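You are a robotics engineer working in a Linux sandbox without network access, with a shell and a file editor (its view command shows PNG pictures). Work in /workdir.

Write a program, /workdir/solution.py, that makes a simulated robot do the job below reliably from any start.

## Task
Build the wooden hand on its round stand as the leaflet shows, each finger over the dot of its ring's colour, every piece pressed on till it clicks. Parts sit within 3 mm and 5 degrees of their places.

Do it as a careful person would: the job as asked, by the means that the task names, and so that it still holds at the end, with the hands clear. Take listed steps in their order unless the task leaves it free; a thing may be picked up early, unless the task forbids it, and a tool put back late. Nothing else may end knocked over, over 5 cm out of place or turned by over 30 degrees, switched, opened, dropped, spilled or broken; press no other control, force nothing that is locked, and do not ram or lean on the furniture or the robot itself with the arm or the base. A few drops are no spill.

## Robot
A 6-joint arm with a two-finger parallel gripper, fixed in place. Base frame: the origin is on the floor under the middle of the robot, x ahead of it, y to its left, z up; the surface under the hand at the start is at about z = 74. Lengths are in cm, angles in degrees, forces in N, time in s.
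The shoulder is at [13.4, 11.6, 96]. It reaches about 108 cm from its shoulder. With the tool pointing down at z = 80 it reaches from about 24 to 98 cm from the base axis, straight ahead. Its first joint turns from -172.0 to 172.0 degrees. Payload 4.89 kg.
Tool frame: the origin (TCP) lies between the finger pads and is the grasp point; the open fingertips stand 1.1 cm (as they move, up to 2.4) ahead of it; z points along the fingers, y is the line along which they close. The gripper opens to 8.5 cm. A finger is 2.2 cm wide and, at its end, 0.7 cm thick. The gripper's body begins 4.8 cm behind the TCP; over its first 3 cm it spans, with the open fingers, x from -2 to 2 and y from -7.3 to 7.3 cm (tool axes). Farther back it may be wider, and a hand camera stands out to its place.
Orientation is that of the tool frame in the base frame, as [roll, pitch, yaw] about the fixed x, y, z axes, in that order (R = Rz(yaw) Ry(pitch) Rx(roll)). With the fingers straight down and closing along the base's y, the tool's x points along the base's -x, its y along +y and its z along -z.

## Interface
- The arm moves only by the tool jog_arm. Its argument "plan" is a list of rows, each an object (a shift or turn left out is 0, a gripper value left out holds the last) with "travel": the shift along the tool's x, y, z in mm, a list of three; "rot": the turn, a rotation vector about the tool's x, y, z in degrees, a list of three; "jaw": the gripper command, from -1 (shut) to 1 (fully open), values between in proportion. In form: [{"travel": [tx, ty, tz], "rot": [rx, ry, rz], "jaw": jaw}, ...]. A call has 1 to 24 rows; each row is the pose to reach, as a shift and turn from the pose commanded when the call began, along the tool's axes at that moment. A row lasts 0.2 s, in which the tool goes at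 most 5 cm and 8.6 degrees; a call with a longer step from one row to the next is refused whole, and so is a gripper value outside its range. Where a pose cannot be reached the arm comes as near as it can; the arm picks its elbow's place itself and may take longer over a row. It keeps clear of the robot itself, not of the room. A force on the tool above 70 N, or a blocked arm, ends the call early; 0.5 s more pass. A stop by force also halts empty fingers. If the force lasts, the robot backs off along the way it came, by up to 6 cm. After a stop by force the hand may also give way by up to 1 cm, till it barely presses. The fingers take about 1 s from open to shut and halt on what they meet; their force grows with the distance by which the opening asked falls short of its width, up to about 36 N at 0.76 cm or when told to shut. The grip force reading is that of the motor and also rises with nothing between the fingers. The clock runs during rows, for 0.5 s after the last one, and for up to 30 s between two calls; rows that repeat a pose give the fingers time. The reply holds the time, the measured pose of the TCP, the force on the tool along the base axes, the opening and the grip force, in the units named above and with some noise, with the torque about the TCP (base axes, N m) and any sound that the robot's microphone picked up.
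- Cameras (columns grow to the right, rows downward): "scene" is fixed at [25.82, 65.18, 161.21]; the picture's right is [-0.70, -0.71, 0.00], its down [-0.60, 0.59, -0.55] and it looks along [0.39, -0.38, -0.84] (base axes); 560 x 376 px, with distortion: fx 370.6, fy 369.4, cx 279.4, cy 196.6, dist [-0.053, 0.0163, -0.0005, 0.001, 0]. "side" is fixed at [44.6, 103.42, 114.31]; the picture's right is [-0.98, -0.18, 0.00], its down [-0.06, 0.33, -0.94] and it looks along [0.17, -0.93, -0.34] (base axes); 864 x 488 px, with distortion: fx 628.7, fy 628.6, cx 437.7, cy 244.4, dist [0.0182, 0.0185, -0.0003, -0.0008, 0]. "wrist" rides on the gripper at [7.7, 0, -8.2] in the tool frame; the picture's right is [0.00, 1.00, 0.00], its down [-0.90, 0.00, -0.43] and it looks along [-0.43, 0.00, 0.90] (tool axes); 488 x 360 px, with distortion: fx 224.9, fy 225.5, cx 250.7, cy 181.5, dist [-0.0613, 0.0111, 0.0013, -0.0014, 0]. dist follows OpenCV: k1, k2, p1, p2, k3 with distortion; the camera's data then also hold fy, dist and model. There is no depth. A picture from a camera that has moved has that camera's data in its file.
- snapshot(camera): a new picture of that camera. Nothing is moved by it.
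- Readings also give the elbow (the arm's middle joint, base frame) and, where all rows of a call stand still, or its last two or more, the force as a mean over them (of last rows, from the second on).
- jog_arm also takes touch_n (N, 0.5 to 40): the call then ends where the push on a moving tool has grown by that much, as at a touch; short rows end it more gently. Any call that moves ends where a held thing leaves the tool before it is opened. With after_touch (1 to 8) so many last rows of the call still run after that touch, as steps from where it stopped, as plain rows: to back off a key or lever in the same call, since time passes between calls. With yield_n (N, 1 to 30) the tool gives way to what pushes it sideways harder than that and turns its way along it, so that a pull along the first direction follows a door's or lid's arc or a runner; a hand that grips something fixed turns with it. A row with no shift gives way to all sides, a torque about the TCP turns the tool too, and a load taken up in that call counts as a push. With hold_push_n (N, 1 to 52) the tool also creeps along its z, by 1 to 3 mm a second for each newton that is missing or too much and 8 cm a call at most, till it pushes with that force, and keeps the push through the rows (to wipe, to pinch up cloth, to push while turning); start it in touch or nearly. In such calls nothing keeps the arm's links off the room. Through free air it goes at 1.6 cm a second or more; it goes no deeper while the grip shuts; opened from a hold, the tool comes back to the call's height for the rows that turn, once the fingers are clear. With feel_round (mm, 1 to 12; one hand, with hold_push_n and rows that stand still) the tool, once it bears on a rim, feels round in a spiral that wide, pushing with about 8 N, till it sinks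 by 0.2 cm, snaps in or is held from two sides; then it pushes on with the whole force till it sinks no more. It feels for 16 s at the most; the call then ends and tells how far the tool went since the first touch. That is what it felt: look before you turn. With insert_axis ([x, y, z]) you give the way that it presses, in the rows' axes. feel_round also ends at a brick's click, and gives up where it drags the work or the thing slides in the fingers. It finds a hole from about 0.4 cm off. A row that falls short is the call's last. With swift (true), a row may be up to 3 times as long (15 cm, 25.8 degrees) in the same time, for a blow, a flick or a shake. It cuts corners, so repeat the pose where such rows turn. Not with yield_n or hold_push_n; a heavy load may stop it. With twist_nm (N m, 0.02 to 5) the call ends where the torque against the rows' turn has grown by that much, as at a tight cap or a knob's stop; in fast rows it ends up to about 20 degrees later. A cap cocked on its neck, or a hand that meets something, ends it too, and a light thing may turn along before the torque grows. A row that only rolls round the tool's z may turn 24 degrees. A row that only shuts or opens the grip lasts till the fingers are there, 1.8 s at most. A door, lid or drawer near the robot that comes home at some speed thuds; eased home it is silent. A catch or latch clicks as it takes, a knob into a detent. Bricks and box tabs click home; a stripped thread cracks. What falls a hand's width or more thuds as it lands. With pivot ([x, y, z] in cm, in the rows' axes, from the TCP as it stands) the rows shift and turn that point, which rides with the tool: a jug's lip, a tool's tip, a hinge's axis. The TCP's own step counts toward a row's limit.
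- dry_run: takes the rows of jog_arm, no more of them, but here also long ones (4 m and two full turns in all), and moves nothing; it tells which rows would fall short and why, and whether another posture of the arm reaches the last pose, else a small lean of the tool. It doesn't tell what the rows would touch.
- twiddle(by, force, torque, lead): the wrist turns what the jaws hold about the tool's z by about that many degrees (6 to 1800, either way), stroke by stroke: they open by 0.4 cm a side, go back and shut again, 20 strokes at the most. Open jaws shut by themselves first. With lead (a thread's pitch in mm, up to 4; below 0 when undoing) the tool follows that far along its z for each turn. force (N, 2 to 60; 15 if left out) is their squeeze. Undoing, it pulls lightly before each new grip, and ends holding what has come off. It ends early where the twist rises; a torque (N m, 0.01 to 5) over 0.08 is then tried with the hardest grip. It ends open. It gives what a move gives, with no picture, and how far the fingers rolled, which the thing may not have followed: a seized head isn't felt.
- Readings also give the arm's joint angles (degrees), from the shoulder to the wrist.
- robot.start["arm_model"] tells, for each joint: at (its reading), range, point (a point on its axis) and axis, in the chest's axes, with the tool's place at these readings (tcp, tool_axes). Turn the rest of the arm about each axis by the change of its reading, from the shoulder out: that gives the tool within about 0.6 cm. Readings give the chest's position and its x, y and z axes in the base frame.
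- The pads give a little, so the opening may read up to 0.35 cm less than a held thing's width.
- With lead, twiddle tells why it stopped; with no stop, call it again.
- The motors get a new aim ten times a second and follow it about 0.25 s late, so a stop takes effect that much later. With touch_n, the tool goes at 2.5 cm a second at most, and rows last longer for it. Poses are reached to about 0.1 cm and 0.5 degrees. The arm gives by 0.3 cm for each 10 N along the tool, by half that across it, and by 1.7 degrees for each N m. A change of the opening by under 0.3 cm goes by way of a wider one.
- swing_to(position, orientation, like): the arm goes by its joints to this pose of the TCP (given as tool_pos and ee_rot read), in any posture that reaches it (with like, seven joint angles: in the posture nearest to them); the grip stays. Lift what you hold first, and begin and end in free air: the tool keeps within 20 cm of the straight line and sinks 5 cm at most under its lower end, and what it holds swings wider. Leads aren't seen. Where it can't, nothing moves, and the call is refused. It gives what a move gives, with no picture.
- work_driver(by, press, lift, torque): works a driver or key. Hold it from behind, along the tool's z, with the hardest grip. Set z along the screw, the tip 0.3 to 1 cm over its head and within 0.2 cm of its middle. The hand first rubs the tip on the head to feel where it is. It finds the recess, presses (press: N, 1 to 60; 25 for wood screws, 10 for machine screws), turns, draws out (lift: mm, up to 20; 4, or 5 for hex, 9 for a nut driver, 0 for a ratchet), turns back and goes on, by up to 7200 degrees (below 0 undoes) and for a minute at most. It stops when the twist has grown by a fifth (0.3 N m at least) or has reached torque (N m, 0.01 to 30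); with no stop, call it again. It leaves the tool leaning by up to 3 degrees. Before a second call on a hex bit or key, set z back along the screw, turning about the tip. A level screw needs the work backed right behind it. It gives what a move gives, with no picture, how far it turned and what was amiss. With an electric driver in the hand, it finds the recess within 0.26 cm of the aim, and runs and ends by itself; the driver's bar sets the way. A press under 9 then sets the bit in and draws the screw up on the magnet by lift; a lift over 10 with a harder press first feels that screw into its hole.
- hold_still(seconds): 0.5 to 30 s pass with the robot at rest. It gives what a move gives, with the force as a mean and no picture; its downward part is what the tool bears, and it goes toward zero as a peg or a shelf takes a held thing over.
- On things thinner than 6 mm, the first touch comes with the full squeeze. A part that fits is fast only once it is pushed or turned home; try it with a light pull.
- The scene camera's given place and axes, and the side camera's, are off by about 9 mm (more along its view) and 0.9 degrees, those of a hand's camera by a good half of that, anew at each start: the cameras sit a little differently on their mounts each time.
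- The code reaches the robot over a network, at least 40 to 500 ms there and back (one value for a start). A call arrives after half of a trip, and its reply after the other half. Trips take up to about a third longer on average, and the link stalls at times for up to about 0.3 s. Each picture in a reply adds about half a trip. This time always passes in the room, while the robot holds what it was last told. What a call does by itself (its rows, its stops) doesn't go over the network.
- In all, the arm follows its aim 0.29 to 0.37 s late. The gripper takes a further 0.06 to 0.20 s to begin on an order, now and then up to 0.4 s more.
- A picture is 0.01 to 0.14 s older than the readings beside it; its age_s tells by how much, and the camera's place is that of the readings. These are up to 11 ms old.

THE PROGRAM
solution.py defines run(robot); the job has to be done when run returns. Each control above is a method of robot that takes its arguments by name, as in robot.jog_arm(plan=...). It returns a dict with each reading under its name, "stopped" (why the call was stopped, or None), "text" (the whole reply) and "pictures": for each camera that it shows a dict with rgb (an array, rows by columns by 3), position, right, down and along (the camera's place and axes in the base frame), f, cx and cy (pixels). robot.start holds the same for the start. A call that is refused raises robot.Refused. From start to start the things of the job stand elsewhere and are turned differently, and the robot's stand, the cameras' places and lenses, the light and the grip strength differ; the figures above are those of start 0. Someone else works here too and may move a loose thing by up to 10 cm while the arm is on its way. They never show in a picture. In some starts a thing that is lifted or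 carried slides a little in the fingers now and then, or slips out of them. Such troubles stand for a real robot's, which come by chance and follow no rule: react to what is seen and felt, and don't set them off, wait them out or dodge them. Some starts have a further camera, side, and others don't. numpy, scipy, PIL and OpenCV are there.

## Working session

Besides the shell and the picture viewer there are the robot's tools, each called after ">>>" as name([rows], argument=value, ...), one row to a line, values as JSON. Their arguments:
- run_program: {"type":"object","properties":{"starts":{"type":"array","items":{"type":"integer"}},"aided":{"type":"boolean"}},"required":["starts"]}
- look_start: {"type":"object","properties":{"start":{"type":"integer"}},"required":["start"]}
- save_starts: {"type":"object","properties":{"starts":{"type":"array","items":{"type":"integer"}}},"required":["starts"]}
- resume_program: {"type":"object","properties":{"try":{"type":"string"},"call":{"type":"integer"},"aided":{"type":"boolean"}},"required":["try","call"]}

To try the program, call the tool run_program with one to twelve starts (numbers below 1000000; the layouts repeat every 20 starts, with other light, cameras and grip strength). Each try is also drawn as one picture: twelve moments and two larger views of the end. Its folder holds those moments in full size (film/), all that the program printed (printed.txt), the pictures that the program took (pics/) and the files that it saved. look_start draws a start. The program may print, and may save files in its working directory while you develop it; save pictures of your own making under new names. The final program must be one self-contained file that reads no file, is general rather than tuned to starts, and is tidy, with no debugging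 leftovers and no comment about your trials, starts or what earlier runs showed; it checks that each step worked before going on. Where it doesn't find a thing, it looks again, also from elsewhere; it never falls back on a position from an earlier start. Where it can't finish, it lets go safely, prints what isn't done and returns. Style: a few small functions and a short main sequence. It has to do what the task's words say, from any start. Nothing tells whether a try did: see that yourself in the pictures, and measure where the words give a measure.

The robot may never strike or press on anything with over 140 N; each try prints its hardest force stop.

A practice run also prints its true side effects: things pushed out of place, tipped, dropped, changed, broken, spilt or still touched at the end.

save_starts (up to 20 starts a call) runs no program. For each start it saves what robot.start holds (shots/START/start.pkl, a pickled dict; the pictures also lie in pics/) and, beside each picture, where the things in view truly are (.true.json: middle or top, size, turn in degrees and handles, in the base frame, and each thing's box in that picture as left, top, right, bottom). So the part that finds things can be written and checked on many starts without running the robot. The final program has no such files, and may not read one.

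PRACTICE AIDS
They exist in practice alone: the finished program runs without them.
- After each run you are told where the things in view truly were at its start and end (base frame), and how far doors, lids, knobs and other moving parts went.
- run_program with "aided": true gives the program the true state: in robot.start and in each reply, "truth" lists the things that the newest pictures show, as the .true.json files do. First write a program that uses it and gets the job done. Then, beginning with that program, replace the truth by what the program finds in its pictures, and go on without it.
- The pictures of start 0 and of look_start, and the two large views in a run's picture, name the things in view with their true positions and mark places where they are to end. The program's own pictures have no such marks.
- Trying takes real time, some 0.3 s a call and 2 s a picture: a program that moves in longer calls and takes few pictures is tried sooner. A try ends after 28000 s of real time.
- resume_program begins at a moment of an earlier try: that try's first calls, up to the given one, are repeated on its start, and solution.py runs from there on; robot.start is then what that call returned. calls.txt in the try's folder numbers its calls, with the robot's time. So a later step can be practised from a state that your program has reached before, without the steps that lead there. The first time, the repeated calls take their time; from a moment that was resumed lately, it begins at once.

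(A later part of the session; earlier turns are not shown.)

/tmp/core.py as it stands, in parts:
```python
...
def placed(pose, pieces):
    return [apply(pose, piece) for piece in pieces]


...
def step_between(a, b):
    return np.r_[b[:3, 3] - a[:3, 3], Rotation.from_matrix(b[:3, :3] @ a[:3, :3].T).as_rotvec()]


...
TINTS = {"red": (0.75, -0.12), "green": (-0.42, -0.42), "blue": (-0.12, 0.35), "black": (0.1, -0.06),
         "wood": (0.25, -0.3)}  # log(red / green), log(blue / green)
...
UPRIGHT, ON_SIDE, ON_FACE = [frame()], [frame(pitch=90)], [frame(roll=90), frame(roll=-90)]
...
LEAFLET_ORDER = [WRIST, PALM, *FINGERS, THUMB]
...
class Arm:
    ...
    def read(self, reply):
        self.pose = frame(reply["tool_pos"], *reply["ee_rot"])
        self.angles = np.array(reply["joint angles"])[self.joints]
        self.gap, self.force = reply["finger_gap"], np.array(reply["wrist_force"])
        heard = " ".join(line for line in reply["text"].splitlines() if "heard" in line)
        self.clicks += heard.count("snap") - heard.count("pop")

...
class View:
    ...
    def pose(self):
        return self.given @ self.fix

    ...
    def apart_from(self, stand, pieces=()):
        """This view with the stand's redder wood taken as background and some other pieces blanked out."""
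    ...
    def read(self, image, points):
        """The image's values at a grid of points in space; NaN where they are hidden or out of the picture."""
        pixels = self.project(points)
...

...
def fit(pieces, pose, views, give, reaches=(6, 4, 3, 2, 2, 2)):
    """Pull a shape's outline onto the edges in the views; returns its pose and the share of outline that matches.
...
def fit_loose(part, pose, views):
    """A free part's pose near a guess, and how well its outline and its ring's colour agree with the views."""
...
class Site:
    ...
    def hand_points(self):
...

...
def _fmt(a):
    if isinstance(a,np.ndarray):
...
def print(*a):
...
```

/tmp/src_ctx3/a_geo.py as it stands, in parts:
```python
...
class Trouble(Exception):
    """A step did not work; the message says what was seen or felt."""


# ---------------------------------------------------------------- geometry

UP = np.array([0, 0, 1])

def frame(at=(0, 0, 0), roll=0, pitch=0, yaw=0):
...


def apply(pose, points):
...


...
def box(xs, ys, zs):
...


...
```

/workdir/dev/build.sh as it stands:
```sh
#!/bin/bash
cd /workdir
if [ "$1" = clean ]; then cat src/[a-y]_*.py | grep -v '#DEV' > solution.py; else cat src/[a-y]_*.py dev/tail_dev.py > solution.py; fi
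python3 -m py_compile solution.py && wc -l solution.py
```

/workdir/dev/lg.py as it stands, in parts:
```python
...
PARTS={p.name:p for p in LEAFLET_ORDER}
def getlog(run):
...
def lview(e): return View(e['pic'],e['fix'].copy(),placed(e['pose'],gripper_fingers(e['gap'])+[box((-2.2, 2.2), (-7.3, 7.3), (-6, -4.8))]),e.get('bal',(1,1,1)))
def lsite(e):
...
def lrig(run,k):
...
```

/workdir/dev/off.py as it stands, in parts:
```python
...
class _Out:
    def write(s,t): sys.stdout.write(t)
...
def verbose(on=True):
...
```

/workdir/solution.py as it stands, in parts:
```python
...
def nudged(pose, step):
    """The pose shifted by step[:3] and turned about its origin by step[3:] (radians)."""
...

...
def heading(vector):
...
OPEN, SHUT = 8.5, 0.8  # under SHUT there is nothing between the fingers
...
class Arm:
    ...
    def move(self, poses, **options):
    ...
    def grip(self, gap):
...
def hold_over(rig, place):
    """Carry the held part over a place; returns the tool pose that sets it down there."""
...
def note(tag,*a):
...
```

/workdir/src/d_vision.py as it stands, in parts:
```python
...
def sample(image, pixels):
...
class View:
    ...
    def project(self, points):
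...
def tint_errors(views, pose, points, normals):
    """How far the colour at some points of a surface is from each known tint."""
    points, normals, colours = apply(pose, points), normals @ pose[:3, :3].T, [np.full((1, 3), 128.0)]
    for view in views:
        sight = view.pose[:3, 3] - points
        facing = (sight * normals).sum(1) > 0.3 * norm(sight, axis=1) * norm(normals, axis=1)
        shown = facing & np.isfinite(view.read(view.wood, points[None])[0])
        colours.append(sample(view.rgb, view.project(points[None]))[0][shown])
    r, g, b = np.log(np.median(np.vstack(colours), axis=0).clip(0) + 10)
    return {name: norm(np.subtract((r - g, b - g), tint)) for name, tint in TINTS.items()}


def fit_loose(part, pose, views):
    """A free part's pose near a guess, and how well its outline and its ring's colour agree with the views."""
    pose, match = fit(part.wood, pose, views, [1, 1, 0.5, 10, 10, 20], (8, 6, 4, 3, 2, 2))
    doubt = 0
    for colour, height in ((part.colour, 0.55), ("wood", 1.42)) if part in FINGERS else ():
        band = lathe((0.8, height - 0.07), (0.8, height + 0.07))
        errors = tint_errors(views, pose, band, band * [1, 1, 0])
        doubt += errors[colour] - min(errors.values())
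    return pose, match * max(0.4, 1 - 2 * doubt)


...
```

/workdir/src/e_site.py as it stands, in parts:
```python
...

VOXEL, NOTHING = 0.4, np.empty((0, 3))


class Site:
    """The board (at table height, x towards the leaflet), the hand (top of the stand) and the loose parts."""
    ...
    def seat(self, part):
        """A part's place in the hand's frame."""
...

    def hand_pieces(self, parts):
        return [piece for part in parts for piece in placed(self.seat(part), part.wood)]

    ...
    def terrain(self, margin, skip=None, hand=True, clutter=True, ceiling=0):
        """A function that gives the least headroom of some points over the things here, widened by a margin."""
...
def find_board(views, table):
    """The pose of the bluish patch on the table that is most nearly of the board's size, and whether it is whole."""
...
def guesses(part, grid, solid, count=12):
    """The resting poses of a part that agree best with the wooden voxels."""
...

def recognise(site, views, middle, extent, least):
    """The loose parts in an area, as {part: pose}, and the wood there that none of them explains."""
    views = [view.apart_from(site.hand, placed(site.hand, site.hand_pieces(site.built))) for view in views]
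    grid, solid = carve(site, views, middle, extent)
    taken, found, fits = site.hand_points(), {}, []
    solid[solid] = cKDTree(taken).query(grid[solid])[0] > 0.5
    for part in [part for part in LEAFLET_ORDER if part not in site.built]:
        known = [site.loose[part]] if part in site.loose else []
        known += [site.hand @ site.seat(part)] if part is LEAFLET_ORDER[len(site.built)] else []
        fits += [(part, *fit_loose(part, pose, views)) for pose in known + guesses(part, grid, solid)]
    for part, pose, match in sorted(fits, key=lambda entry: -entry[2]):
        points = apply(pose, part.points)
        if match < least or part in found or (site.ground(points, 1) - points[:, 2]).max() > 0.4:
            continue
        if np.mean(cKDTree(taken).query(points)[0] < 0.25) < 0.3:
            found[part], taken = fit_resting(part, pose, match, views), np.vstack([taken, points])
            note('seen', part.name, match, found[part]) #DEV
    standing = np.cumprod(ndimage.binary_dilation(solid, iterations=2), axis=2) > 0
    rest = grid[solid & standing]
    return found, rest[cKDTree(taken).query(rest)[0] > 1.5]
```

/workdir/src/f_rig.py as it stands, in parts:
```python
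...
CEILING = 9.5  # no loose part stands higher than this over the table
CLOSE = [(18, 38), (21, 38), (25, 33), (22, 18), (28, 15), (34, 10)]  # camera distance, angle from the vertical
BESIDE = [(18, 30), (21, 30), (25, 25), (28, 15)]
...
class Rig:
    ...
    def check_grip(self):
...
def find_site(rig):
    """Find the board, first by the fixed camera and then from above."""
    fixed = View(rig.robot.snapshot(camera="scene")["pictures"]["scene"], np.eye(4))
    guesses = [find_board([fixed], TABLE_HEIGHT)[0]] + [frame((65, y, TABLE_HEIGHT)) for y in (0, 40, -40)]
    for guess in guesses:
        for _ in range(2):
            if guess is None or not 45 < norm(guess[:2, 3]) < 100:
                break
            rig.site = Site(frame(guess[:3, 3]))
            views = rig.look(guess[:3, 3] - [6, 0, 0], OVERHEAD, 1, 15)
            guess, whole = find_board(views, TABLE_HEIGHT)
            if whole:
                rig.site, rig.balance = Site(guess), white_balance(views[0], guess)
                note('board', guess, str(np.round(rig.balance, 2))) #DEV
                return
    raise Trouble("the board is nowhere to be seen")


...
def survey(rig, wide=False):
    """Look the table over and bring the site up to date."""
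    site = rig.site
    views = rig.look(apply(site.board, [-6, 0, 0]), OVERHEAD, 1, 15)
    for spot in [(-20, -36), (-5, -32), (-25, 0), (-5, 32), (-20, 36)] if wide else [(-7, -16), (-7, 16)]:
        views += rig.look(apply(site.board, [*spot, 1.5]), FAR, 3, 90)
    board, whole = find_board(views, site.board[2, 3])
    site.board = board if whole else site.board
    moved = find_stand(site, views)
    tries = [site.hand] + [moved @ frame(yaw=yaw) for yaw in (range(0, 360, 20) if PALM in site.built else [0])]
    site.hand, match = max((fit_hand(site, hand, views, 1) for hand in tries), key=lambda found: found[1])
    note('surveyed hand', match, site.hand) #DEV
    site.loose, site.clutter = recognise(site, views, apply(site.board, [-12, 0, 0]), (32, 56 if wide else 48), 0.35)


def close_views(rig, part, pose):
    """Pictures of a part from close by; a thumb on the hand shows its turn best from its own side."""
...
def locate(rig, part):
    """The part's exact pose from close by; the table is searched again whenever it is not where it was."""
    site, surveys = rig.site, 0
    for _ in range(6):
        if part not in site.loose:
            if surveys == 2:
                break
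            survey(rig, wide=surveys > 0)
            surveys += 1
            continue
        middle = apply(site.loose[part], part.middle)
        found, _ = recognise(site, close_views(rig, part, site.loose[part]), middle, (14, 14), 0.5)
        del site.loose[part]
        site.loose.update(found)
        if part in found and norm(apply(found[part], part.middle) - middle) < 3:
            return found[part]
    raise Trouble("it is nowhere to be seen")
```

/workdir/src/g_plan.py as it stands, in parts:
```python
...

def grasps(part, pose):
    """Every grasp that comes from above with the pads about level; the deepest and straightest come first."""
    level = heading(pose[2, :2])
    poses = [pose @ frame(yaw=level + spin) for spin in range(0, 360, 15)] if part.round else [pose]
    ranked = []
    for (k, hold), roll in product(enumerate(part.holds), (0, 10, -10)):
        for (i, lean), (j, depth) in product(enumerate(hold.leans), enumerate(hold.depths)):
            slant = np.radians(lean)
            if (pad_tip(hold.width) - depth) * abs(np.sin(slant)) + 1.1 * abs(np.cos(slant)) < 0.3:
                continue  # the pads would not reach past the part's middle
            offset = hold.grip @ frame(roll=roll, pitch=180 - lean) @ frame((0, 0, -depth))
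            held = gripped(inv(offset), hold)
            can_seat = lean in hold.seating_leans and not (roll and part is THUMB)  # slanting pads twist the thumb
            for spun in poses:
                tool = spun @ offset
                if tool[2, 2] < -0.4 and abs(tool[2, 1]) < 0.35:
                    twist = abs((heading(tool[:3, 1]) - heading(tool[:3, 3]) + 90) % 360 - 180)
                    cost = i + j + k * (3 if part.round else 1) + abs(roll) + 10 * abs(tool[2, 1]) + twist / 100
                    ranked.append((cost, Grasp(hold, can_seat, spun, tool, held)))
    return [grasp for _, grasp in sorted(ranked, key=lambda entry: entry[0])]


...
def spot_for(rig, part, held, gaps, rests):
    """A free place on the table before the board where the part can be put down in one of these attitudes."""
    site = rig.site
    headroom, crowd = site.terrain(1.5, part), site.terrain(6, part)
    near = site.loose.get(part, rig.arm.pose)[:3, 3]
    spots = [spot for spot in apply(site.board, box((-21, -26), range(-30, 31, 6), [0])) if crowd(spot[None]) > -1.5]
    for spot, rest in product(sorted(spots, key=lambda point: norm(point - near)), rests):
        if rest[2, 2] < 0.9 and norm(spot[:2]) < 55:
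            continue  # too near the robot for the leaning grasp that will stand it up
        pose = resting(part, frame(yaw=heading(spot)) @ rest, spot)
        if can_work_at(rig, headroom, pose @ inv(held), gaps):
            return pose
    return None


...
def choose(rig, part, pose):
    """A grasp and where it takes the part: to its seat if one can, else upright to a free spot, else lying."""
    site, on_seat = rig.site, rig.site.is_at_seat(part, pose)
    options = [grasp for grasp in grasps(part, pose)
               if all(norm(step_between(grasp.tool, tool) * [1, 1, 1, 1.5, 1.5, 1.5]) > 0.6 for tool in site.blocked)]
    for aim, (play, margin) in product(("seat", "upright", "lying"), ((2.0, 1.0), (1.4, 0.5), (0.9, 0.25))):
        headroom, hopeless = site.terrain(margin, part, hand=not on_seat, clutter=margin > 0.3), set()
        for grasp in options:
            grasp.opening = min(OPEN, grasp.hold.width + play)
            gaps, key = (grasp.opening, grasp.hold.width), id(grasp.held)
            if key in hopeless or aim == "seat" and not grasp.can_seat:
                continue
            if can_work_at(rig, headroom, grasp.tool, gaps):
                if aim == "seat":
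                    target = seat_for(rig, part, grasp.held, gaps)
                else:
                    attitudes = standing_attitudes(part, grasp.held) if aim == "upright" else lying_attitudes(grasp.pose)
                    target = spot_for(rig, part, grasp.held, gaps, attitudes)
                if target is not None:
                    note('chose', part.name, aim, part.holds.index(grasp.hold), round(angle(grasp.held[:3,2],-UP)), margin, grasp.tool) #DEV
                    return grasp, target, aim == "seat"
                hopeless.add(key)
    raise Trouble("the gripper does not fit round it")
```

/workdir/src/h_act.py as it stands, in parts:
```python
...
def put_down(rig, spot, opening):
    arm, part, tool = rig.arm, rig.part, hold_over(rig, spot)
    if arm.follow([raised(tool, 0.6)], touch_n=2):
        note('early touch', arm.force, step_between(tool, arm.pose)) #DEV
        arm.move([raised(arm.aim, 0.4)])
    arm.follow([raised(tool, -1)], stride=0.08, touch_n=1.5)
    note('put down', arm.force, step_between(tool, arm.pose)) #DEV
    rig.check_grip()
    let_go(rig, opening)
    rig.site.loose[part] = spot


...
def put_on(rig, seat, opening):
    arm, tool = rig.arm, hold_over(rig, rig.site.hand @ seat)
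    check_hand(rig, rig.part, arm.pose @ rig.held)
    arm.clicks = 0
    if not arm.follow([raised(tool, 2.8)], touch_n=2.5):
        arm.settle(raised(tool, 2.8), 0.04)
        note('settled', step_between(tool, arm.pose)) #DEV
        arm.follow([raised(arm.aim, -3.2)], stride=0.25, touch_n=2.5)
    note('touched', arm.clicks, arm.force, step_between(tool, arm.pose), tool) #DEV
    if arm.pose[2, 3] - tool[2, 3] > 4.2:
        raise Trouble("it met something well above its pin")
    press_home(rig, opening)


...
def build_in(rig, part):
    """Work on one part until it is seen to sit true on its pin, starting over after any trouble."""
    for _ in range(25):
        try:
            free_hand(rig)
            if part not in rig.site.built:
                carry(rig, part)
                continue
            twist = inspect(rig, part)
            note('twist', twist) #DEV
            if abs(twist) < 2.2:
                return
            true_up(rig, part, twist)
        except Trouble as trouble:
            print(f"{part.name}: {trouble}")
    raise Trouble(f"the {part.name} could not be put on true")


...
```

View /workdir/v/a.png

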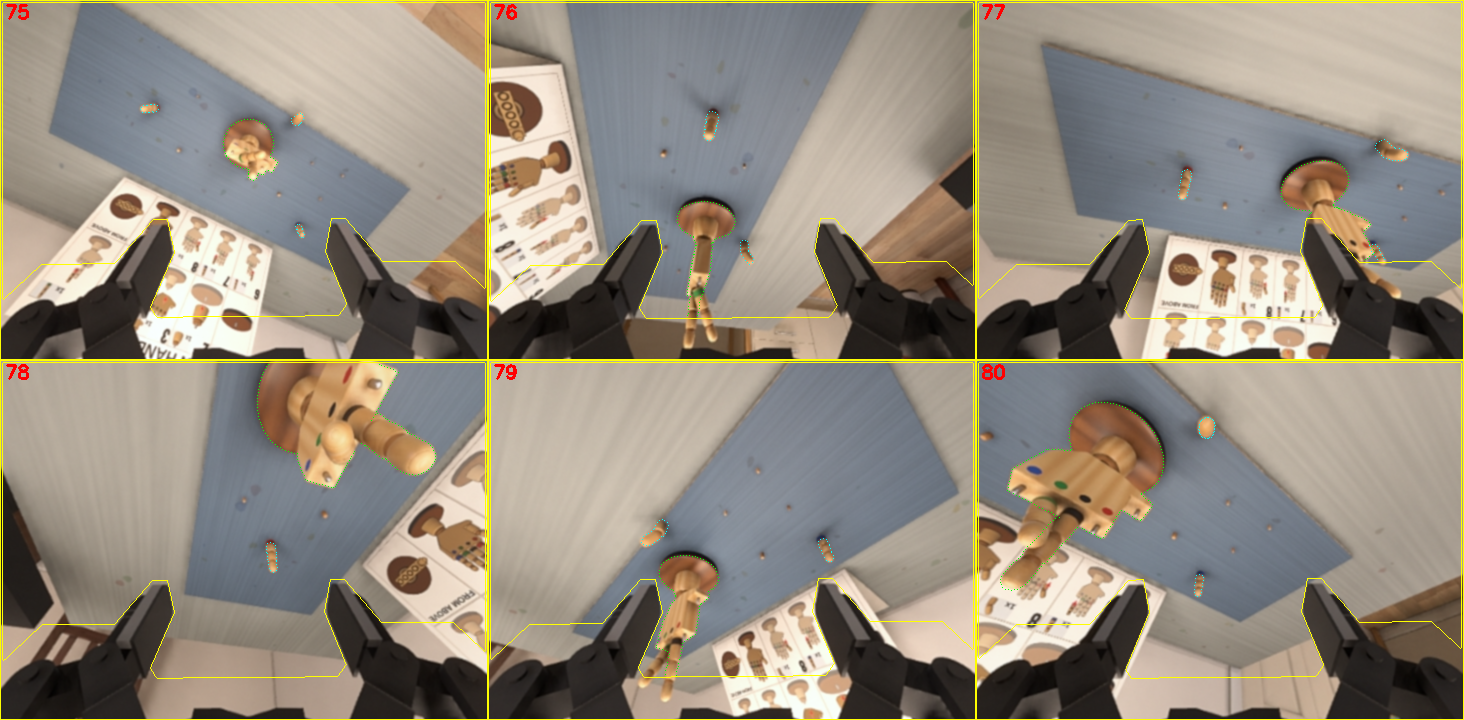

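```bash
cd /workdir; python3 - <<'EOF'
def sub(f,a,b):
    s=open(f).read(); assert s.count(a)==1,(f,a,s.count(a)); open(f,'w').write(s.replace(a,b))
sub('src/a_geo.py','''    """A step did not work; the message says what was seen or felt."""
''','''    """A step did not work; the message says what was seen or felt."""


class Lost(Exception):
    """Something that is needed was searched for in vain."""
''')
sub('src/e_site.py','''    def hand_pieces(self, parts):''','''    def next_part(self):
        return LEAFLET_ORDER[len(self.built)]

    def hand_pieces(self, parts):''')
sub('src/e_site.py','''        known += [site.hand @ site.seat(part)] if part is LEAFLET_ORDER[len(site.built)] else []
''','''        known += [site.hand @ site.seat(part) @ perch for perch in PERCHES if part is site.next_part()]
''')
sub('src/e_site.py','''VOXEL, NOTHING = 0.4, np.empty((0, 3))
''','''VOXEL, NOTHING = 0.4, np.empty((0, 3))
PERCHES = UPRIGHT + [frame((0, 0, 0.5), yaw=yaw) @ frame(pitch=20) @ frame(yaw=-yaw)  # on a pin, straight or cocked
                     for yaw in range(0, 360, 45)]
''')
sub('src/f_rig.py','''    board, whole = find_board(views, site.board[2, 3])
''','''    if wide:
        views += close_views(rig, site.next_part(), site.hand @ site.seat(site.next_part()))
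    board, whole = find_board(views, site.board[2, 3])
''')
sub('src/f_rig.py','''    site, surveys = rig.site, 0
    for _ in range(6):
        if part not in site.loose:
            if surveys == 2:
                break
            survey(rig, wide=surveys > 0)
            surveys += 1
            continue
''','''    site, surveys = rig.site, 0
    for _ in range(12):
        if part not in site.loose:
            if surveys == 5:
                break
            survey(rig, wide=surveys % 2 == 1)
            surveys += 1
            continue
''')
sub('src/f_rig.py','raise Trouble("it is nowhere to be seen")','raise Lost(f"the {part.name} is nowhere to be seen")')
sub('src/f_rig.py','raise Trouble("the board is nowhere to be seen")','raise Lost("the board is nowhere to be seen")')
sub('src/h_act.py','''    except Trouble as trouble:
        missing''','''    except (Trouble, Lost) as trouble:
        missing''')
sub('src/h_act.py','''    if arm.pose[2, 3] - tool[2, 3] > 4.2:''','''    rig.check_grip()
    if arm.pose[2, 3] - tool[2, 3] > 4.2:''')
sub('src/g_plan.py','''site.terrain(margin, part, hand=not on_seat, clutter=margin > 0.3), set()''','''site.terrain(0 if on_seat else margin, part, clutter=margin > 0.3 and not on_seat), set()''')
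sub('src/g_plan.py','''    spots = [spot for spot in apply(site.board, box((-21, -26), range(-30, 31, 6), [0])) if crowd(spot[None]) > -1.5]
    for spot, rest in product(sorted(spots, key=lambda point: norm(point - near)), rests):
''','''    rows = [apply(site.board, box([x], range(-30, 31, 6), [0])) for x in (-20.5, -26)]
    spots = [spot for row in rows for spot in row[norm(row - near, axis=1).argsort()] if crowd(spot[None]) > -1.5]
    for spot, rest in product(spots, rests):
''')
EOF
python3 - <<'EOF'
import sys; sys.path.insert(0,'/workdir/dev')
from lg import *
verbose()
rig,L=lrig('031_start319',81); site=rig.site
views=[lview(e) for e in L[74:81]]
t=time.time(); found,_=recognise(site,views,apply(site.board,[-12,0,0]),(32,48),0.35); print(time.time()-t)
p=PARTS['green-ringed finger']
if p in found:
    site.loose.update(found); print(apply(found[p],p.middle)); g,T,f=choose(rig,p,found[p])
print('upright on pins')
for i in range(7):
    for s in (319,):
        site.built=LEAFLET_ORDER[:i]; p=LEAFLET_ORDER[i]; site.loose={p:site.hand@site.seat(p)}
        for k in ([0,1,3,5,7] if i>0 else [0]):
            t=time.time()
            try: choose(rig,p,site.loose[p]@PERCHES[k])
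            except Trouble as e: print(p.name,k,e)
EOF
```

```text
[0 p0 t0] seen blue-ringed finger 0.97 [66.89,53.11,74.89,0.0,-0.0,-0.5]
[0 p0 t0] seen thumb 0.92 [45.4,37.75,74.89,-0.0,0.0,25.1]
[0 p0 t0] seen red-ringed finger 0.91 [58.0,10.57,74.8,-0.0,0.0,-4.7]
[0 p0 t0] seen green-ringed finger 0.69 [54.84,30.58,89.17,26.4,-17.7,-87.7]
7.786793947219849
[52.87759864 31.67301045 92.83460578]
[0 p0 t0] chose green-ringed finger seat 0 0 1.00 [52.62,31.59,93.79,-162.1,15.1,-145.4]
upright on pins
[0 p0 t0] chose wrist seat 0 0 1.00 [54.97,31.55,79.44,-180.0,0.0,-157.2]
[0 p0 t0] chose palm seat 0 0 1.00 [54.97,31.55,86.74,180.0,0.0,90.7]
[0 p0 t0] chose palm seat 0 0 1.00 [54.99,29.7,86.92,180.0,-20.0,90.7]
[0 p0 t0] chose palm seat 0 0 1.00 [56.81,31.57,86.92,-160.0,0.0,90.7]
[0 p0 t0] chose palm seat 0 0 1.00 [54.94,33.39,86.92,180.0,20.0,90.7]
[0 p0 t0] chose palm seat 0 0 1.00 [53.12,31.52,86.92,160.0,0.0,90.7]
[0 p0 t0] chose black-ringed finger seat 0 0 1.00 [54.95,32.5,92.84,-180.0,0.0,-142.2]
[0 p0 t0] chose black-ringed finger seat 0 0 1.00 [54.97,31.03,93.09,180.0,20.0,-89.3]
[0 p0 t0] chose black-ringed finger seat 0 0 1.00 [56.42,32.51,93.09,-180.0,-20.0,-179.3]
[0 p0 t0] chose black-ringed finger seat 0 0 1.00 [54.94,33.97,93.09,180.0,-20.0,-89.3]
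[0 p0 t0] chose black-ringed finger seat 0 0 1.00 [53.48,32.48,93.09,-180.0,20.0,-179.3]
[0 p0 t0] chose green-ringed finger upright 0 15 1.00 [54.91,30.07,93.52,-180.0,15.0,-97.2]
[0 p0 t0] chose green-ringed finger seat 0 0 1.00 [55.0,29.13,93.09,180.0,20.0,-89.3]
[0 p0 t0] chose green-ringed finger seat 0 0 1.00 [56.62,30.62,93.55,-162.5,-9.8,119.2]
[0 p0 t0] chose green-ringed finger upright 1 30 1.00 [54.98,30.62,92.39,180.0,10.0,-89.3]
[0 p0 t0] chose green-ringed finger seat 0 0 1.00 [53.34,30.58,93.55,-162.5,9.8,-117.8]
[0 p0 t0] chose red-ringed finger upright 0 15 1.00 [54.86,34.92,93.52,180.0,15.0,97.8]
[0 p0 t0] chose red-ringed finger upright 1 60 1.00 [54.92,35.56,92.05,180.0,-40.0,-89.3]
[0 p0 t0] chose red-ringed finger seat 0 0 1.00 [56.57,34.42,93.55,162.5,-9.8,-117.8]
[0 p0 t0] chose red-ringed finger seat 0 0 1.00 [54.91,35.87,93.09,180.0,-20.0,-89.3]
[0 p0 t0] chose red-ringed finger seat 0 0 1.00 [53.29,34.38,93.55,-162.5,-9.8,-60.8]
[0 p0 t0] chose blue-ringed finger seat 0 0 1.00 [55.0,28.7,93.79,-180.0,-0.0,-82.2]
[0 p0 t0] chose blue-ringed finger seat 0 0 1.00 [55.02,27.23,93.09,180.0,20.0,-89.3]
[0 p0 t0] chose blue-ringed finger seat 0 0 1.00 [56.64,28.72,93.55,-165.6,-14.0,133.9]
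[0 p0 t0] chose blue-ringed finger upright 1 15 1.00 [54.99,29.29,92.21,180.0,-5.0,-89.3]
[0 p0 t0] chose blue-ringed finger seat 0 0 1.00 [53.53,28.68,93.09,-162.5,9.8,-117.8]
[0 p0 t0] chose thumb seat 0 20 1.00 [54.89,37.59,87.17,180.0,20.0,90.7]
[0 p0 t0] chose thumb lying 9 70 1.00 [55.28,37.91,89.47,164.5,51.6,59.6]
[0 p0 t0] chose thumb seat 0 20 1.00 [56.1,37.61,87.45,-158.8,18.7,97.8]
[0 p0 t0] chose thumb seat 0 20 1.00 [54.88,38.74,87.13,180.0,40.0,90.7]
[0 p0 t0] chose thumb seat 0 20 1.00 [53.69,37.58,87.45,158.8,18.7,83.6]
```

```bash
cd /workdir; python3 - <<'EOF'
def sub(f,a,b):
    s=open(f).read(); assert s.count(a)==1,(f,a,s.count(a)); open(f,'w').write(s.replace(a,b))
sub('src/g_plan.py','def grasps(part, pose):','def grasps(site, part, pose):')
sub('src/g_plan.py','''    level = heading(pose[2, :2])
''','''    level = heading(pose[2, :2] if pose[2, 2] < 0.98 else (inv(pose) @ site.hand)[:3, 0])
''')
sub('src/g_plan.py','in grasps(part, pose)','in grasps(site, part, pose)')
EOF
python3 - <<'EOF'
import sys; sys.path.insert(0,'/workdir/dev')
from lg import *
verbose()
rig,L=lrig('031_start319',81); site=rig.site
for i in range(7):
    site.built=LEAFLET_ORDER[:i]; p=LEAFLET_ORDER[i]; site.loose={p:site.hand@site.seat(p)}
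    for d in ([0.03,0.02,0.3],[-0.05,0.04,0]):
        try: choose(rig,p,site.loose[p]@frame(d,yaw=37*p.round))
        except Trouble as e: print(p.name,e)
EOF
cat > dev/x_pin.py <<'EOF'

_rng=np.random.default_rng(); _drops={}; _press=put_on
def put_on(rig, seat, opening):
    if _drops.get(rig.part,0)<1 and _rng.random()<0.8:
        _drops[rig.part]=1; arm=rig.arm; tool=hold_over(rig, rig.site.hand @ seat); top=arm.aim[2,3]-tool[2,3]
        h=_rng.uniform(1.5,top); arm.move([nudged(tool,[*_rng.normal(0,0.08,2),h,0,0,0])])
        arm.grip(min(OPEN,arm.gap+1.0)); note('TESTDROP',rig.part.name,h); arm.grip(0); arm.aim=arm.pose
        if arm.gap<SHUT: raise Trouble('test drop')
    _press(rig, seat, opening)
_pr=print
def print(*a):
    note('PRINT',*a) if 'test drop' in str(a[0]) or 'slipped' in str(a[0]) else _pr(*a)
EOF
dev/build.sh; cat dev/x_pin.py >> solution.py
```

```text
[0 p0 t0] chose wrist seat 0 0 1.00 [54.99,31.52,79.74,-180.0,0.0,-149.3]
[0 p0 t0] chose wrist seat 0 0 1.00 [55.01,31.6,79.44,-180.0,0.0,-149.3]
[0 p0 t0] chose palm seat 0 0 1.00 [54.99,31.52,87.04,180.0,0.0,90.7]
[0 p0 t0] chose palm seat 0 0 1.00 [55.01,31.6,86.74,180.0,0.0,90.7]
[0 p0 t0] chose black-ringed finger seat 0 0 1.00 [54.97,32.47,93.14,-180.0,0.0,-149.3]
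[0 p0 t0] chose black-ringed finger seat 0 0 1.00 [54.99,32.55,92.84,-180.0,0.0,-149.3]
[0 p0 t0] chose green-ringed finger seat 0 0 1.00 [55.0,30.57,93.14,-180.0,-0.0,-89.3]
[0 p0 t0] chose green-ringed finger seat 0 0 1.00 [55.02,30.65,92.84,-180.0,-0.0,-89.3]
[0 p0 t0] chose red-ringed finger seat 0 0 1.00 [54.95,34.37,93.14,-180.0,-0.0,-89.3]
[0 p0 t0] chose red-ringed finger seat 0 0 1.00 [54.97,34.45,92.84,-180.0,-0.0,-89.3]
[0 p0 t0] chose blue-ringed finger seat 0 0 1.00 [55.02,28.67,93.14,-180.0,-0.0,-89.3]
[0 p0 t0] chose blue-ringed finger seat 0 0 1.00 [55.04,28.75,92.84,-180.0,-0.0,-89.3]
[0 p0 t0] chose thumb seat 0 20 1.00 [54.91,37.56,87.47,180.0,20.0,90.7]
[0 p0 t0] chose thumb seat 0 20 1.00 [54.93,37.64,87.17,180.0,20.0,90.7]
1248 solution.py
```

>>> run_program(starts=[324,325,327,329])

```text
start 324: the program ran to its end; ended at 1015 s after 411 calls; force stops 0; side effects: none; picture: runs/032_start324/film.png
truly, at the start (base frame, cm): wooden wrist middle [60.4, 62.1, 77.7], turned 121.0 degrees; wooden palm middle [44.9, 24.0, 78.1], turned 107.0 degrees; black-ringed finger middle [56.5, 46.5, 78.5], turned -90.0 degrees; green-ringed finger middle [56.5, 17.5, 78.2], turned -90.0 degrees; red-ringed finger middle [63.0, 10.5, 78.1], turned -90.0 degrees; blue-ringed finger middle [73.0, 51.7, 77.4], turned 146.0 degrees; wooden thumb middle [47.0, 56.2, 74.8], turned -71.0 degrees
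truly, at the end (base frame, cm): wooden wrist middle [60.1, 31.3, 79.6], turned 20.0 degrees; wooden palm middle [60.1, 32.5, 85.4], turned -90.0 degrees; black-ringed finger middle [60.1, 32.3, 92.3], turned 131.0 degrees; green-ringed finger middle [60.1, 30.4, 92.0], turned 165.0 degrees; red-ringed finger middle [60.0, 34.2, 91.8], turned 165.0 degrees; blue-ringed finger middle [73.0, 51.7, 77.4], turned 146.0 degrees; wooden thumb middle [47.0, 56.2, 74.8], turned -71.0 degrees; round hand stand middle [60.1, 31.3, 76.3], turned -90.0 degrees; wooden hand drawing board middle [65.0, 31.5, 74.9], turned -90.0 degrees
red-ringed finger: the move stopped early: stopped in row 3: the held thing left the tool; the commanded pose is now the measured one
Stopped, as the red-ringed finger is nowhere to be seen. Not put on: red-ringed finger, blue-ringed finger, thumb.
built 4 cpu 193

start 325: the program ran to its end; ended at 816 s after 304 calls; force stops 0; side effects: none; picture: runs/032_start325/film.png
truly, at the start (base frame, cm): wooden wrist middle [64.7, 50.1, 77.7], turned -144.0 degrees; wooden palm middle [57.5, 44.2, 78.9], turned -109.0 degrees; black-ringed finger middle [51.5, 46.5, 78.5], turned -90.0 degrees; green-ringed finger middle [51.5, 17.5, 78.2], turned -90.0 degrees; red-ringed finger middle [58.0, 10.5, 78.1], turned -90.0 degrees; blue-ringed finger middle [47.2, 39.3, 77.4], turned -142.0 degrees; wooden thumb middle [66.0, 43.3, 77.4], turned 13.0 degrees; round hand stand middle [55.0, 31.5, 76.3], turned -90.0 degrees; wooden hand drawing board middle [60.0, 31.5, 74.9], turned -90.0 degrees
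truly, at the end (base frame, cm): wooden wrist middle [55.0, 31.5, 79.6], turned 169.0 degrees; wooden palm middle [55.0, 32.6, 85.4], turned -90.0 degrees; black-ringed finger middle [55.0, 32.4, 92.3], turned -177.0 degrees; green-ringed finger middle [54.6, 30.8, 92.3], turned 138.0 degrees; red-ringed finger middle [58.0, 10.5, 78.1], turned -90.0 degrees; blue-ringed finger middle [47.2, 39.3, 77.4], turned -142.0 degrees; wooden thumb middle [66.0, 43.3, 77.4], turned 13.0 degrees; round hand stand middle [55.0, 31.5, 76.3], turned -90.0 degrees; wooden hand drawing board middle [60.0, 31.5, 74.9], turned -90.0 degrees
Stopped, as the green-ringed finger is nowhere to be seen. Not put on: green-ringed finger, red-ringed finger, blue-ringed finger, thumb.
built 3 cpu 176

start 327: the program ran to its end; ended at 620 s after 212 calls; force stops 0; side effects: none; picture: runs/032_start327/film.png
truly, at the start (base frame, cm): wooden wrist middle [51.8, 56.3, 77.7], turned -22.0 degrees; wooden palm middle [72.3, 33.8, 78.9], turned 81.0 degrees; black-ringed finger middle [51.5, 41.5, 78.5], turned -90.0 degrees; green-ringed finger middle [51.5, 12.5, 78.2], turned -90.0 degrees; red-ringed finger middle [58.0, 5.5, 78.1], turned -90.0 degrees; blue-ringed finger middle [59.0, 53.6, 77.4], turned -41.0 degrees; wooden thumb middle [64.7, 50.4, 77.4], turned -100.0 degrees
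truly, at the end (base frame, cm): wooden wrist middle [55.0, 26.5, 79.6], turned -51.0 degrees; wooden palm middle [55.0, 27.7, 85.4], turned -90.0 degrees; black-ringed finger middle [55.0, 27.5, 92.3], turned 133.0 degrees; green-ringed finger middle [24.7, 12.2, 74.8], turned -20.0 degrees; red-ringed finger middle [58.0, 5.5, 78.1], turned -90.0 degrees; blue-ringed finger middle [59.0, 53.6, 77.4], turned -41.0 degrees; wooden thumb middle [64.7, 50.4, 77.4], turned -100.0 degrees; round hand stand middle [55.0, 26.5, 76.3], turned -90.0 degrees; wooden hand drawing board middle [60.0, 26.5, 74.9], turned -90.0 degrees
green-ringed finger: the move stopped early: stopped in row 5: the held thing left the tool; the commanded pose is now the measured one
green-ringed finger: there is no place to look at [25. 13. 75.] from
green-ringed finger: there is no place to look at [25. 13. 75.] from
green-ringed finger: there is no place to look at [25. 13. 75.] from
green-ringed finger: there is no place to look at [25. 13. 75.] from
green-ringed finger: there is no place to look at [25. 13. 75.] from
green-ringed finger: there is no place to look at [25. 13. 75.] from
green-ringed finger: there is no place to look at [25. 13. 75.] from
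green-ringed finger: there is no place to look at [25. 13. 75.] from
green-ringed finger: there is no place to look at [25. 13. 75.] from
green-ringed finger: there is no place to look at [25. 13. 75.] from
green-ringed finger: there is no place to look at [25. 13. 75.] from
green-ringed finger: there is no place to look at [25. 13. 75.] from
green-ringed finger: there is no place to look at [25. 13. 75.] from
green-ringed finger: there is no place to look at [25. 13. 75.] from
green-ringed finger: there is no place to look at [25. 13. 75.] from
green-ringed finger: there is no place to look at [25. 13. 75.] from
green-ringed finger: there is no place to look at [25. 13. 75.] from
green-ringed finger: there is no place to look at [25. 13. 75.] from
green-ringed finger: there is no place to look at [25. 13. 75.] from
green-ringed finger: there is no place to look at [25. 13. 75.] from
green-ringed finger: there is no place to look at [25. 13. 75.] from
green-ringed finger: there is no place to look at [25. 13. 75.] from
green-ringed finger: there is no place to look at [25. 13. 75.] from
Stopped, as the green-ringed finger could not be put on true. Not put on: green-ringed finger, red-ringed finger, blue-ringed finger, thumb.
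built 3 cpu 100

start 329: the program ran to its end; ended at 1127 s after 454 calls; force stops 0; side effects: none; picture: runs/032_start329/film.png
truly, at the start (base frame, cm): wooden wrist middle [64.0, 66.2, 77.7], turned -85.0 degrees; wooden palm middle [49.4, 12.7, 78.9], turned -82.0 degrees; black-ringed finger middle [51.5, 51.5, 78.5], turned -90.0 degrees; green-ringed finger middle [51.5, 22.5, 78.2], turned -90.0 degrees; red-ringed finger middle [58.0, 15.5, 78.1], turned -90.0 degrees; blue-ringed finger middle [69.7, 51.3, 77.4], turned 68.0 degrees; wooden thumb middle [66.1, 38.9, 77.4], turned -83.0 degrees
truly, at the end (base frame, cm): wooden wrist middle [55.0, 36.5, 79.6], turned -128.0 degrees; wooden palm middle [55.0, 37.7, 85.4], turned -90.0 degrees; black-ringed finger middle [55.0, 37.5, 92.3], turned 139.0 degrees; green-ringed finger middle [55.0, 35.6, 92.0], turned 150.0 degrees; red-ringed finger middle [55.0, 39.3, 91.9], turned 158.0 degrees; blue-ringed finger middle [69.7, 51.3, 77.4], turned 68.0 degrees; wooden thumb middle [66.1, 38.9, 77.4], turned -83.0 degrees; round hand stand middle [55.0, 36.5, 76.3], turned -90.0 degrees; wooden hand drawing board middle [60.0, 36.5, 74.9], turned -90.0 degrees
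wrist: the move stopped early: stopped in row 5: the held thing left the tool; the commanded pose is now the measured one
Stopped, as the red-ringed finger is nowhere to be seen. Not put on: red-ringed finger, blue-ringed finger, thumb.
built 4 cpu 201
```

```bash
cd /workdir; for s in 324 325 329; do echo == $s; grep -E "TESTDROP|PRINT|surveyed|heard" runs/032_start$s/notes.txt | tail -11 | cut -c1-110; done; cat > dev/t_perch.py <<'EOF'
from lg import *
import re
for run in sys.argv[1:]:
    ks=[int(m) for m in re.findall(r'p(\d+) t\d+\] surveyed',open(f'runs/{run}/notes.txt').read())][-5:-3]
    for k,n in zip(ks,(7,19)):
        rig,L=lrig(run,k+1); site=rig.site; p=site.next_part()
        views=[lview(e) for e in L[k-n:k]]
        views=[v.apart_from(site.hand, placed(site.hand, site.hand_pieces(site.built))) for v in views]
        seat=site.hand@site.seat(p); taken=cKDTree(site.hand_points())
        for tag,vs in (('all',views),('close',views[-3:]))[:1+(n>7)]:
            res=[fit_loose(p,seat@q,vs) for q in PERCHES]; pose,m=max(res,key=lambda r:r[1])
            raw=fit(p.wood,pose,vs,[.01],(2,))[1]
            print(run,k,tag,p.name[:5],round(m,2),'raw',round(raw,2),core._fmt(step_between(seat,pose)),'overlap',np.mean(taken.query(apply(pose,p.points))[0]<.25).round(2),[round(r[1],2) for r in res])
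EOF
python3 dev/t_perch.py 032_start324 032_start325 032_start329
```

```text
== 324
[252 p81 t566]    > jog_arm ['heard: snap'] stopped in row 14: the force on the tool changed by as much as was
[281 p90 t625] TESTDROP red-ringed finger 4.01
[282 p90 t626]    > jog_arm ['heard: snap'] None [60.06, 34.29, 97.49] 0.01
[282 p90 t626] PRINT red-ringed finger: test drop
[284 p90 t632] PRINT red-ringed finger: the move stopped early: stopped in row 3: the held thing left the tool
[300 p97 t668] surveyed hand 0.65 [60.01,31.31,76.64,-0.0,-0.0,-89.6]
[341 p116 t774] surveyed hand 0.69 [60.01,31.31,76.64,-0.0,-0.0,-89.3]
[355 p123 t835] surveyed hand 0.66 [60.03,31.32,76.65,-0.0,-0.0,-89.5]
[396 p142 t942] surveyed hand 0.69 [60.01,31.31,76.65,-0.0,-0.0,-89.4]
[410 p149 t1000] surveyed hand 0.67 [60.01,31.31,76.66,-0.0,-0.0,-89.7]
[410 p149 t1000] PRINT Stopped, as the red-ringed finger is nowhere to be seen. Not put on: red-ringed finger,
== 325
[97 p33 t231]    > jog_arm ['heard: snap, snap'] stopped in row 14: the force on the tool changed by as much a
[127 p42 t295] TESTDROP black-ringed finger 3.18
[134 p44 t303]    > jog_arm ['heard: snap'] stopped in row 2: the force on the tool changed by as much as was 
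[164 p53 t368] TESTDROP green-ringed finger 7.24
[165 p53 t369] PRINT green-ringed finger: test drop
[181 p60 t411] surveyed hand 0.75 [55.04,31.45,76.63,0.0,0.0,-89.8]
[222 p79 t528] surveyed hand 0.77 [55.0,31.46,76.63,0.0,0.0,-89.9]
[242 p89 t605] surveyed hand 0.75 [55.03,31.44,76.63,0.0,0.0,-89.8]
[283 p108 t720] surveyed hand 0.79 [55.01,31.45,76.63,0.0,0.0,-90.0]
[303 p118 t797] surveyed hand 0.75 [55.03,31.44,76.63,0.0,0.0,-89.9]
[303 p118 t797] PRINT Stopped, as the green-ringed finger is nowhere to be seen. Not put on: green-ringed fing
== 329
[222 p72 t537] TESTDROP black-ringed finger 1.89
[234 p74 t554]    > jog_arm ['heard: snap'] stopped in row 12: the force on the tool changed by as much as was
[270 p84 t628]    > jog_arm ['heard: snap'] stopped in row 10: it sank and bears again, or is held from two si
[302 p93 t691] TESTDROP red-ringed finger 5.55
[303 p93 t693] PRINT red-ringed finger: test drop
[320 p100 t734] surveyed hand 0.69 [55.04,36.48,76.69,0.0,0.0,-90.7]
[367 p122 t857] surveyed hand 0.72 [55.05,36.48,76.67,0.0,0.0,-90.4]
[386 p132 t928] surveyed hand 0.69 [55.06,36.48,76.69,0.0,0.0,-90.6]
[433 p154 t1047] surveyed hand 0.73 [55.05,36.46,76.67,0.0,-0.0,-90.5]
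[447 p161 t1101] surveyed hand 0.68 [55.05,36.49,76.69,0.0,0.0,-90.6]
[453 p164 t1121] PRINT Stopped, as the red-ringed finger is nowhere to be seen. Not put on: red-ringed finger,
032_start324 97 all red-r 0.3 raw 0.76 [-0.01,0.0,-0.08,0.2,1.0,5.2] overlap 0.13 [np.float64(0.3), np.float64(0.06), np.float64(0.08), np.float64(0.17), np.float64(0.07), np.float64(0.07), np.float64(0.09), np.float64(0.18), np.float64(0.08)]
032_start324 116 all red-r 0.2 raw 0.49 [-0.02,0.06,0.01,0.5,0.7,-0.5] overlap 0.11 [np.float64(0.2), np.float64(0.06), np.float64(0.06), np.float64(0.09), np.float64(0.09), np.float64(0.08), np.float64(0.06), np.float64(0.15), np.float64(0.1)]
032_start324 116 close red-r 0.37 raw 0.92 [0.04,0.07,0.04,0.6,0.1,-1.2] overlap 0.11 [np.float64(0.37), np.float64(0.16), np.float64(0.12), np.float64(0.13), np.float64(0.13), np.float64(0.12), np.float64(0.1), np.float64(0.12), np.float64(0.18)]
032_start325 60 all green 0.33 raw 0.81 [0.03,-0.06,0.35,-5.8,-6.4,-0.5] overlap 0.02 [np.float64(0.33), np.float64(0.07), np.float64(0.05), np.float64(0.12), np.float64(0.07), np.float64(0.12), np.float64(0.11), np.float64(0.12), np.float64(0.07)]
032_start325 79 all green 0.43 raw 0.41 [0.07,-0.08,0.4,-5.6,-6.8,1.4] overlap 0.01 [np.float64(0.41), np.float64(0.13), np.float64(0.16), np.float64(0.15), np.float64(0.06), np.float64(0.06), np.float64(0.43), np.float64(0.25), np.float64(0.12)]
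032_start325 79 close green 0.36 raw 0.91 [0.05,-0.13,0.39,-6.1,-6.5,2.8] overlap 0.01 [np.float64(0.36), np.float64(0.07), np.float64(0.08), np.float64(0.04), np.float64(0.07), np.float64(0.18), np.float64(0.36), np.float64(0.08), np.float64(0.07)]
032_start329 100 all red-r 0.79 raw 0.78 [-0.04,-0.02,0.08,0.1,0.3,0.3] overlap 0.11 [np.float64(0.79), np.float64(0.1), np.float64(0.11), np.float64(0.65), np.float64(0.06), np.float64(0.09), np.float64(0.08), np.float64(0.18), np.float64(0.11)]
032_start329 122 all red-r 0.37 raw 0.61 [-0.02,0.02,0.11,0.1,0.1,1.6] overlap 0.1 [np.float64(0.37), np.float64(0.05), np.float64(0.07), np.float64(0.11), np.float64(0.12), np.float64(0.25), np.float64(0.11), np.float64(0.13), np.float64(0.13)]
032_start329 122 close red-r 0.38 raw 0.96 [-0.01,0.06,0.11,0.4,0.0,-0.7] overlap 0.1 [np.float64(0.38), np.float64(0.13), np.float64(0.12), np.float64(0.12), np.float64(0.12), np.float64(0.15), np.float64(0.11), np.float64(0.18), np.float64(0.2)]
```

```bash
cd /workdir; python3 - <<'EOF'
def sub(f,a,b):
    s=open(f).read(); assert s.count(a)==1,(f,a,s.count(a)); open(f,'w').write(s.replace(a,b))
sub('src/d_vision.py','''    """How far the colour at some points of a surface is from each known tint."""
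    points, normals, colours = apply(pose, points), normals @ pose[:3, :3].T, [np.full((1, 3), 128.0)]
''','''    """How far the colour at some points of a surface is from each known tint; all zero if they are out of sight."""
    points, normals, colours = apply(pose, points), normals @ pose[:3, :3].T, []
''')
sub('src/d_vision.py','''        colours.append(sample(view.rgb, view.project(points[None]))[0][shown])
    r, g, b = np.log(np.median(np.vstack(colours), axis=0).clip(0) + 10)
''','''        colours.extend(sample(view.rgb, view.project(points[None]))[0][shown])
    if len(colours) < 4:
        return dict.fromkeys(TINTS, 0)
    r, g, b = np.log(np.median(colours, axis=0).clip(0) + 10)
''')
sub('src/f_rig.py','(28, 15), (34, 10)]  # camera distance, angle from the vertical','(28, 15), (34, 10), (24, -20)]  # camera distance and slant')
EOF
sed -i 's/\[round(r\[1\],2) for r in res\]/""/' dev/t_perch.py; python3 dev/t_perch.py 032_start324 032_start325 032_start329; python3 - <<'EOF'
import sys; sys.path.insert(0,'/workdir/dev')
from lg import *
verbose()
L=getlog('032_start327'); rig,L=lrig('032_start327',len(L)); site=rig.site; p=site.next_part()
print(p.name,list(q.name for q in site.loose))
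views=[lview(e) for e in L[-7:]]
found,_=recognise(site,views,apply(site.board,[-12,0,0]),(32,48),0.35); site.loose.update(found)
rig.travel=lambda pose: print('look',core._fmt(pose)); rig.snap=lambda:None
close_views(rig,p,site.loose[p]); T=site.loose[p]
for i in range(4):
    site.loose[p]=T; g,T,f=choose(rig,p,T)
    if f: break
EOF
```

```text
032_start324 97 all red-r 0.76 raw 0.76 [-0.01,0.0,-0.08,0.2,1.0,5.2] overlap 0.13 
032_start324 116 all red-r 0.49 raw 0.49 [-0.02,0.06,0.01,0.5,0.7,-0.5] overlap 0.11 
032_start324 116 close red-r 0.92 raw 0.92 [0.04,0.07,0.04,0.6,0.1,-1.2] overlap 0.11 
032_start325 60 all green 0.82 raw 0.81 [0.03,-0.06,0.35,-5.8,-6.4,-0.5] overlap 0.02 
032_start325 79 all green 0.43 raw 0.41 [0.07,-0.08,0.4,-5.6,-6.8,1.4] overlap 0.01 
032_start325 79 close green 0.91 raw 0.91 [0.05,-0.13,0.39,-6.1,-6.5,2.8] overlap 0.01 
032_start329 100 all red-r 0.79 raw 0.78 [-0.04,-0.02,0.08,0.1,0.3,0.3] overlap 0.11 
032_start329 122 all red-r 0.25 raw 0.62 [0.0,-0.0,0.11,-0.2,-0.1,3.9] overlap 0.11 
032_start329 122 close red-r 0.96 raw 0.96 [-0.01,0.06,0.11,0.4,0.0,-0.7] overlap 0.1 
green-ringed finger ['blue-ringed finger', 'red-ringed finger', 'thumb']
[0 p0 t0] seen blue-ringed finger 0.90 [58.75,53.65,74.9,0.0,-0.0,0.6]
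[0 p0 t0] seen red-ringed finger 0.89 [57.99,5.57,74.78,-0.0,-0.0,2.1]
[0 p0 t0] seen thumb 0.86 [64.39,50.0,74.89,-0.0,-0.0,-99.8]
[0 p0 t0] seen green-ringed finger 0.78 [24.04,8.7,75.14,-30.5,90.0,44.3]
look [23.27,21.37,86.45,180.0,-40.6,-77.9]
look [32.9,16.89,86.45,-180.0,-40.6,-152.9]
look [31.06,6.42,86.45,180.0,-40.6,132.1]
[0 p0 t0] chose green-ringed finger upright 0 30 1.00 [25.38,13.64,76.37,-180.0,-60.0,-105.2]
[0 p0 t0] chose green-ringed finger seat 0 0 1.00 [39.62,8.5,78.38,180.0,0.0,-164.9]
```

```bash
cd /workdir; python3 - <<'EOF'
def sub(f,a,b):
    s=open(f).read(); assert s.count(a)==1,(f,a,s.count(a)); open(f,'w').write(s.replace(a,b))
sub('src/d_vision.py','''    """A free part's pose near a guess, and how well its outline and its ring's colour agree with the views."""
    pose, match = fit(part.wood, pose, views, [1, 1, 0.5, 10, 10, 20], (8, 6, 4, 3, 2, 2))
    doubt = 0
''','''    return fit(part.wood, pose, views, [1, 1, 0.5, 10, 10, 20], (8, 6, 4, 3, 2, 2))


def ring_agreement(part, pose, views):
    """From 0.4 to 1: how well a finger's ring and the wood above it have the colours that they should."""
    doubt = 0
''')
sub('src/d_vision.py','return pose, match * max(0.4, 1 - 2 * doubt)','return max(0.4, 1 - 2 * doubt)')
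sub('src/e_site.py','''def recognise(site,''','''def sightings(site, part, views, starts):
    """Fitted poses of a part and their merits: from some starting poses, and on its pin if its turn has come."""
    for start in starts:
        pose, match = fit_loose(part, start, views)
        yield part, pose, match * ring_agreement(part, pose, views)
    for perch in PERCHES if part is site.next_part() else ():
        yield part, *fit_loose(part, site.hand @ site.seat(part) @ perch, views)


def recognise(site,''')
sub('src/e_site.py','''        known += [site.hand @ site.seat(part) @ perch for perch in PERCHES if part is site.next_part()]
        fits += [(part, *fit_loose(part, pose, views)) for pose in known + guesses(part, grid, solid)]
''','''        fits += sightings(site, part, views, known + guesses(part, grid, solid))
''')
EOF
cat > dev/t_empty.py <<'EOF'
from lg import *
import re
from collections import defaultdict
res=defaultdict(list)
for run in sorted(glob.glob('runs/030_*'))[:8]+sorted(glob.glob('runs/031_*'))[2:8:2]:
    txt=open(f'{run}/notes.txt').read(); L=getlog(run[5:])
    for kind,pat,n in (('close',r'p(\d+) t\d+\] inspected',3),('survey',r'p(\d+) t\d+\] surveyed',7)):
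        for k in map(int,re.findall(pat,txt)):
            if k>=len(L): continue
            site=lsite(L[k])
            if len(site.built)==7: continue
            p=site.next_part(); views=[lview(e).apart_from(site.hand, placed(site.hand, site.hand_pieces(site.built))) for e in L[k-n:k]]
            taken=cKDTree(site.hand_points())
            ms=[m for _,pose,m in sightings(site,p,views,[]) if np.mean(taken.query(apply(pose,p.points))[0]<.25)<.3]
            res[kind,p.name[:5]].append(round(float(max(ms+[0])),2))
for k in sorted(res): print(k,sorted(res[k])[::-1][:10])
EOF
python3 dev/t_empty.py
```

```text
('close', 'black') [0.17, 0.17, 0.16, 0.16, 0.15, 0.15, 0.15, 0.13, 0.13, 0.12]
('close', 'blue-') [0.28, 0.27, 0.24, 0.23, 0.22, 0.2, 0.2, 0.2, 0.18, 0.13]
('close', 'green') [0.25, 0.22, 0.21, 0.13, 0.13, 0.12, 0.12, 0.12, 0.11, 0.11]
('close', 'palm') [0.13, 0.12, 0.11, 0.11, 0.1, 0.1, 0.1, 0.1, 0.1, 0.09]
('close', 'red-r') [0.23, 0.23, 0.2, 0.19, 0.16, 0.16, 0.14, 0.12, 0.1, 0.1]
('close', 'thumb') [0.97, 0.96, 0.94, 0.92, 0.25, 0.22, 0.21, 0.19, 0.19, 0.18]
('survey', 'blue-') [0.19, 0.08]
('survey', 'green') [0.12, 0.11]
('survey', 'palm') [0.12]
('survey', 'red-r') [0.14]
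('survey', 'thumb') [0.13, 0.12]
('survey', 'wrist') [0.09, 0.08, 0.08, 0.08, 0.08, 0.08, 0.08, 0.07, 0.07, 0.07]
```

```bash
cd /workdir; dev/build.sh; cat dev/x_pin.py >> solution.py
```

```text
1261 solution.py
```

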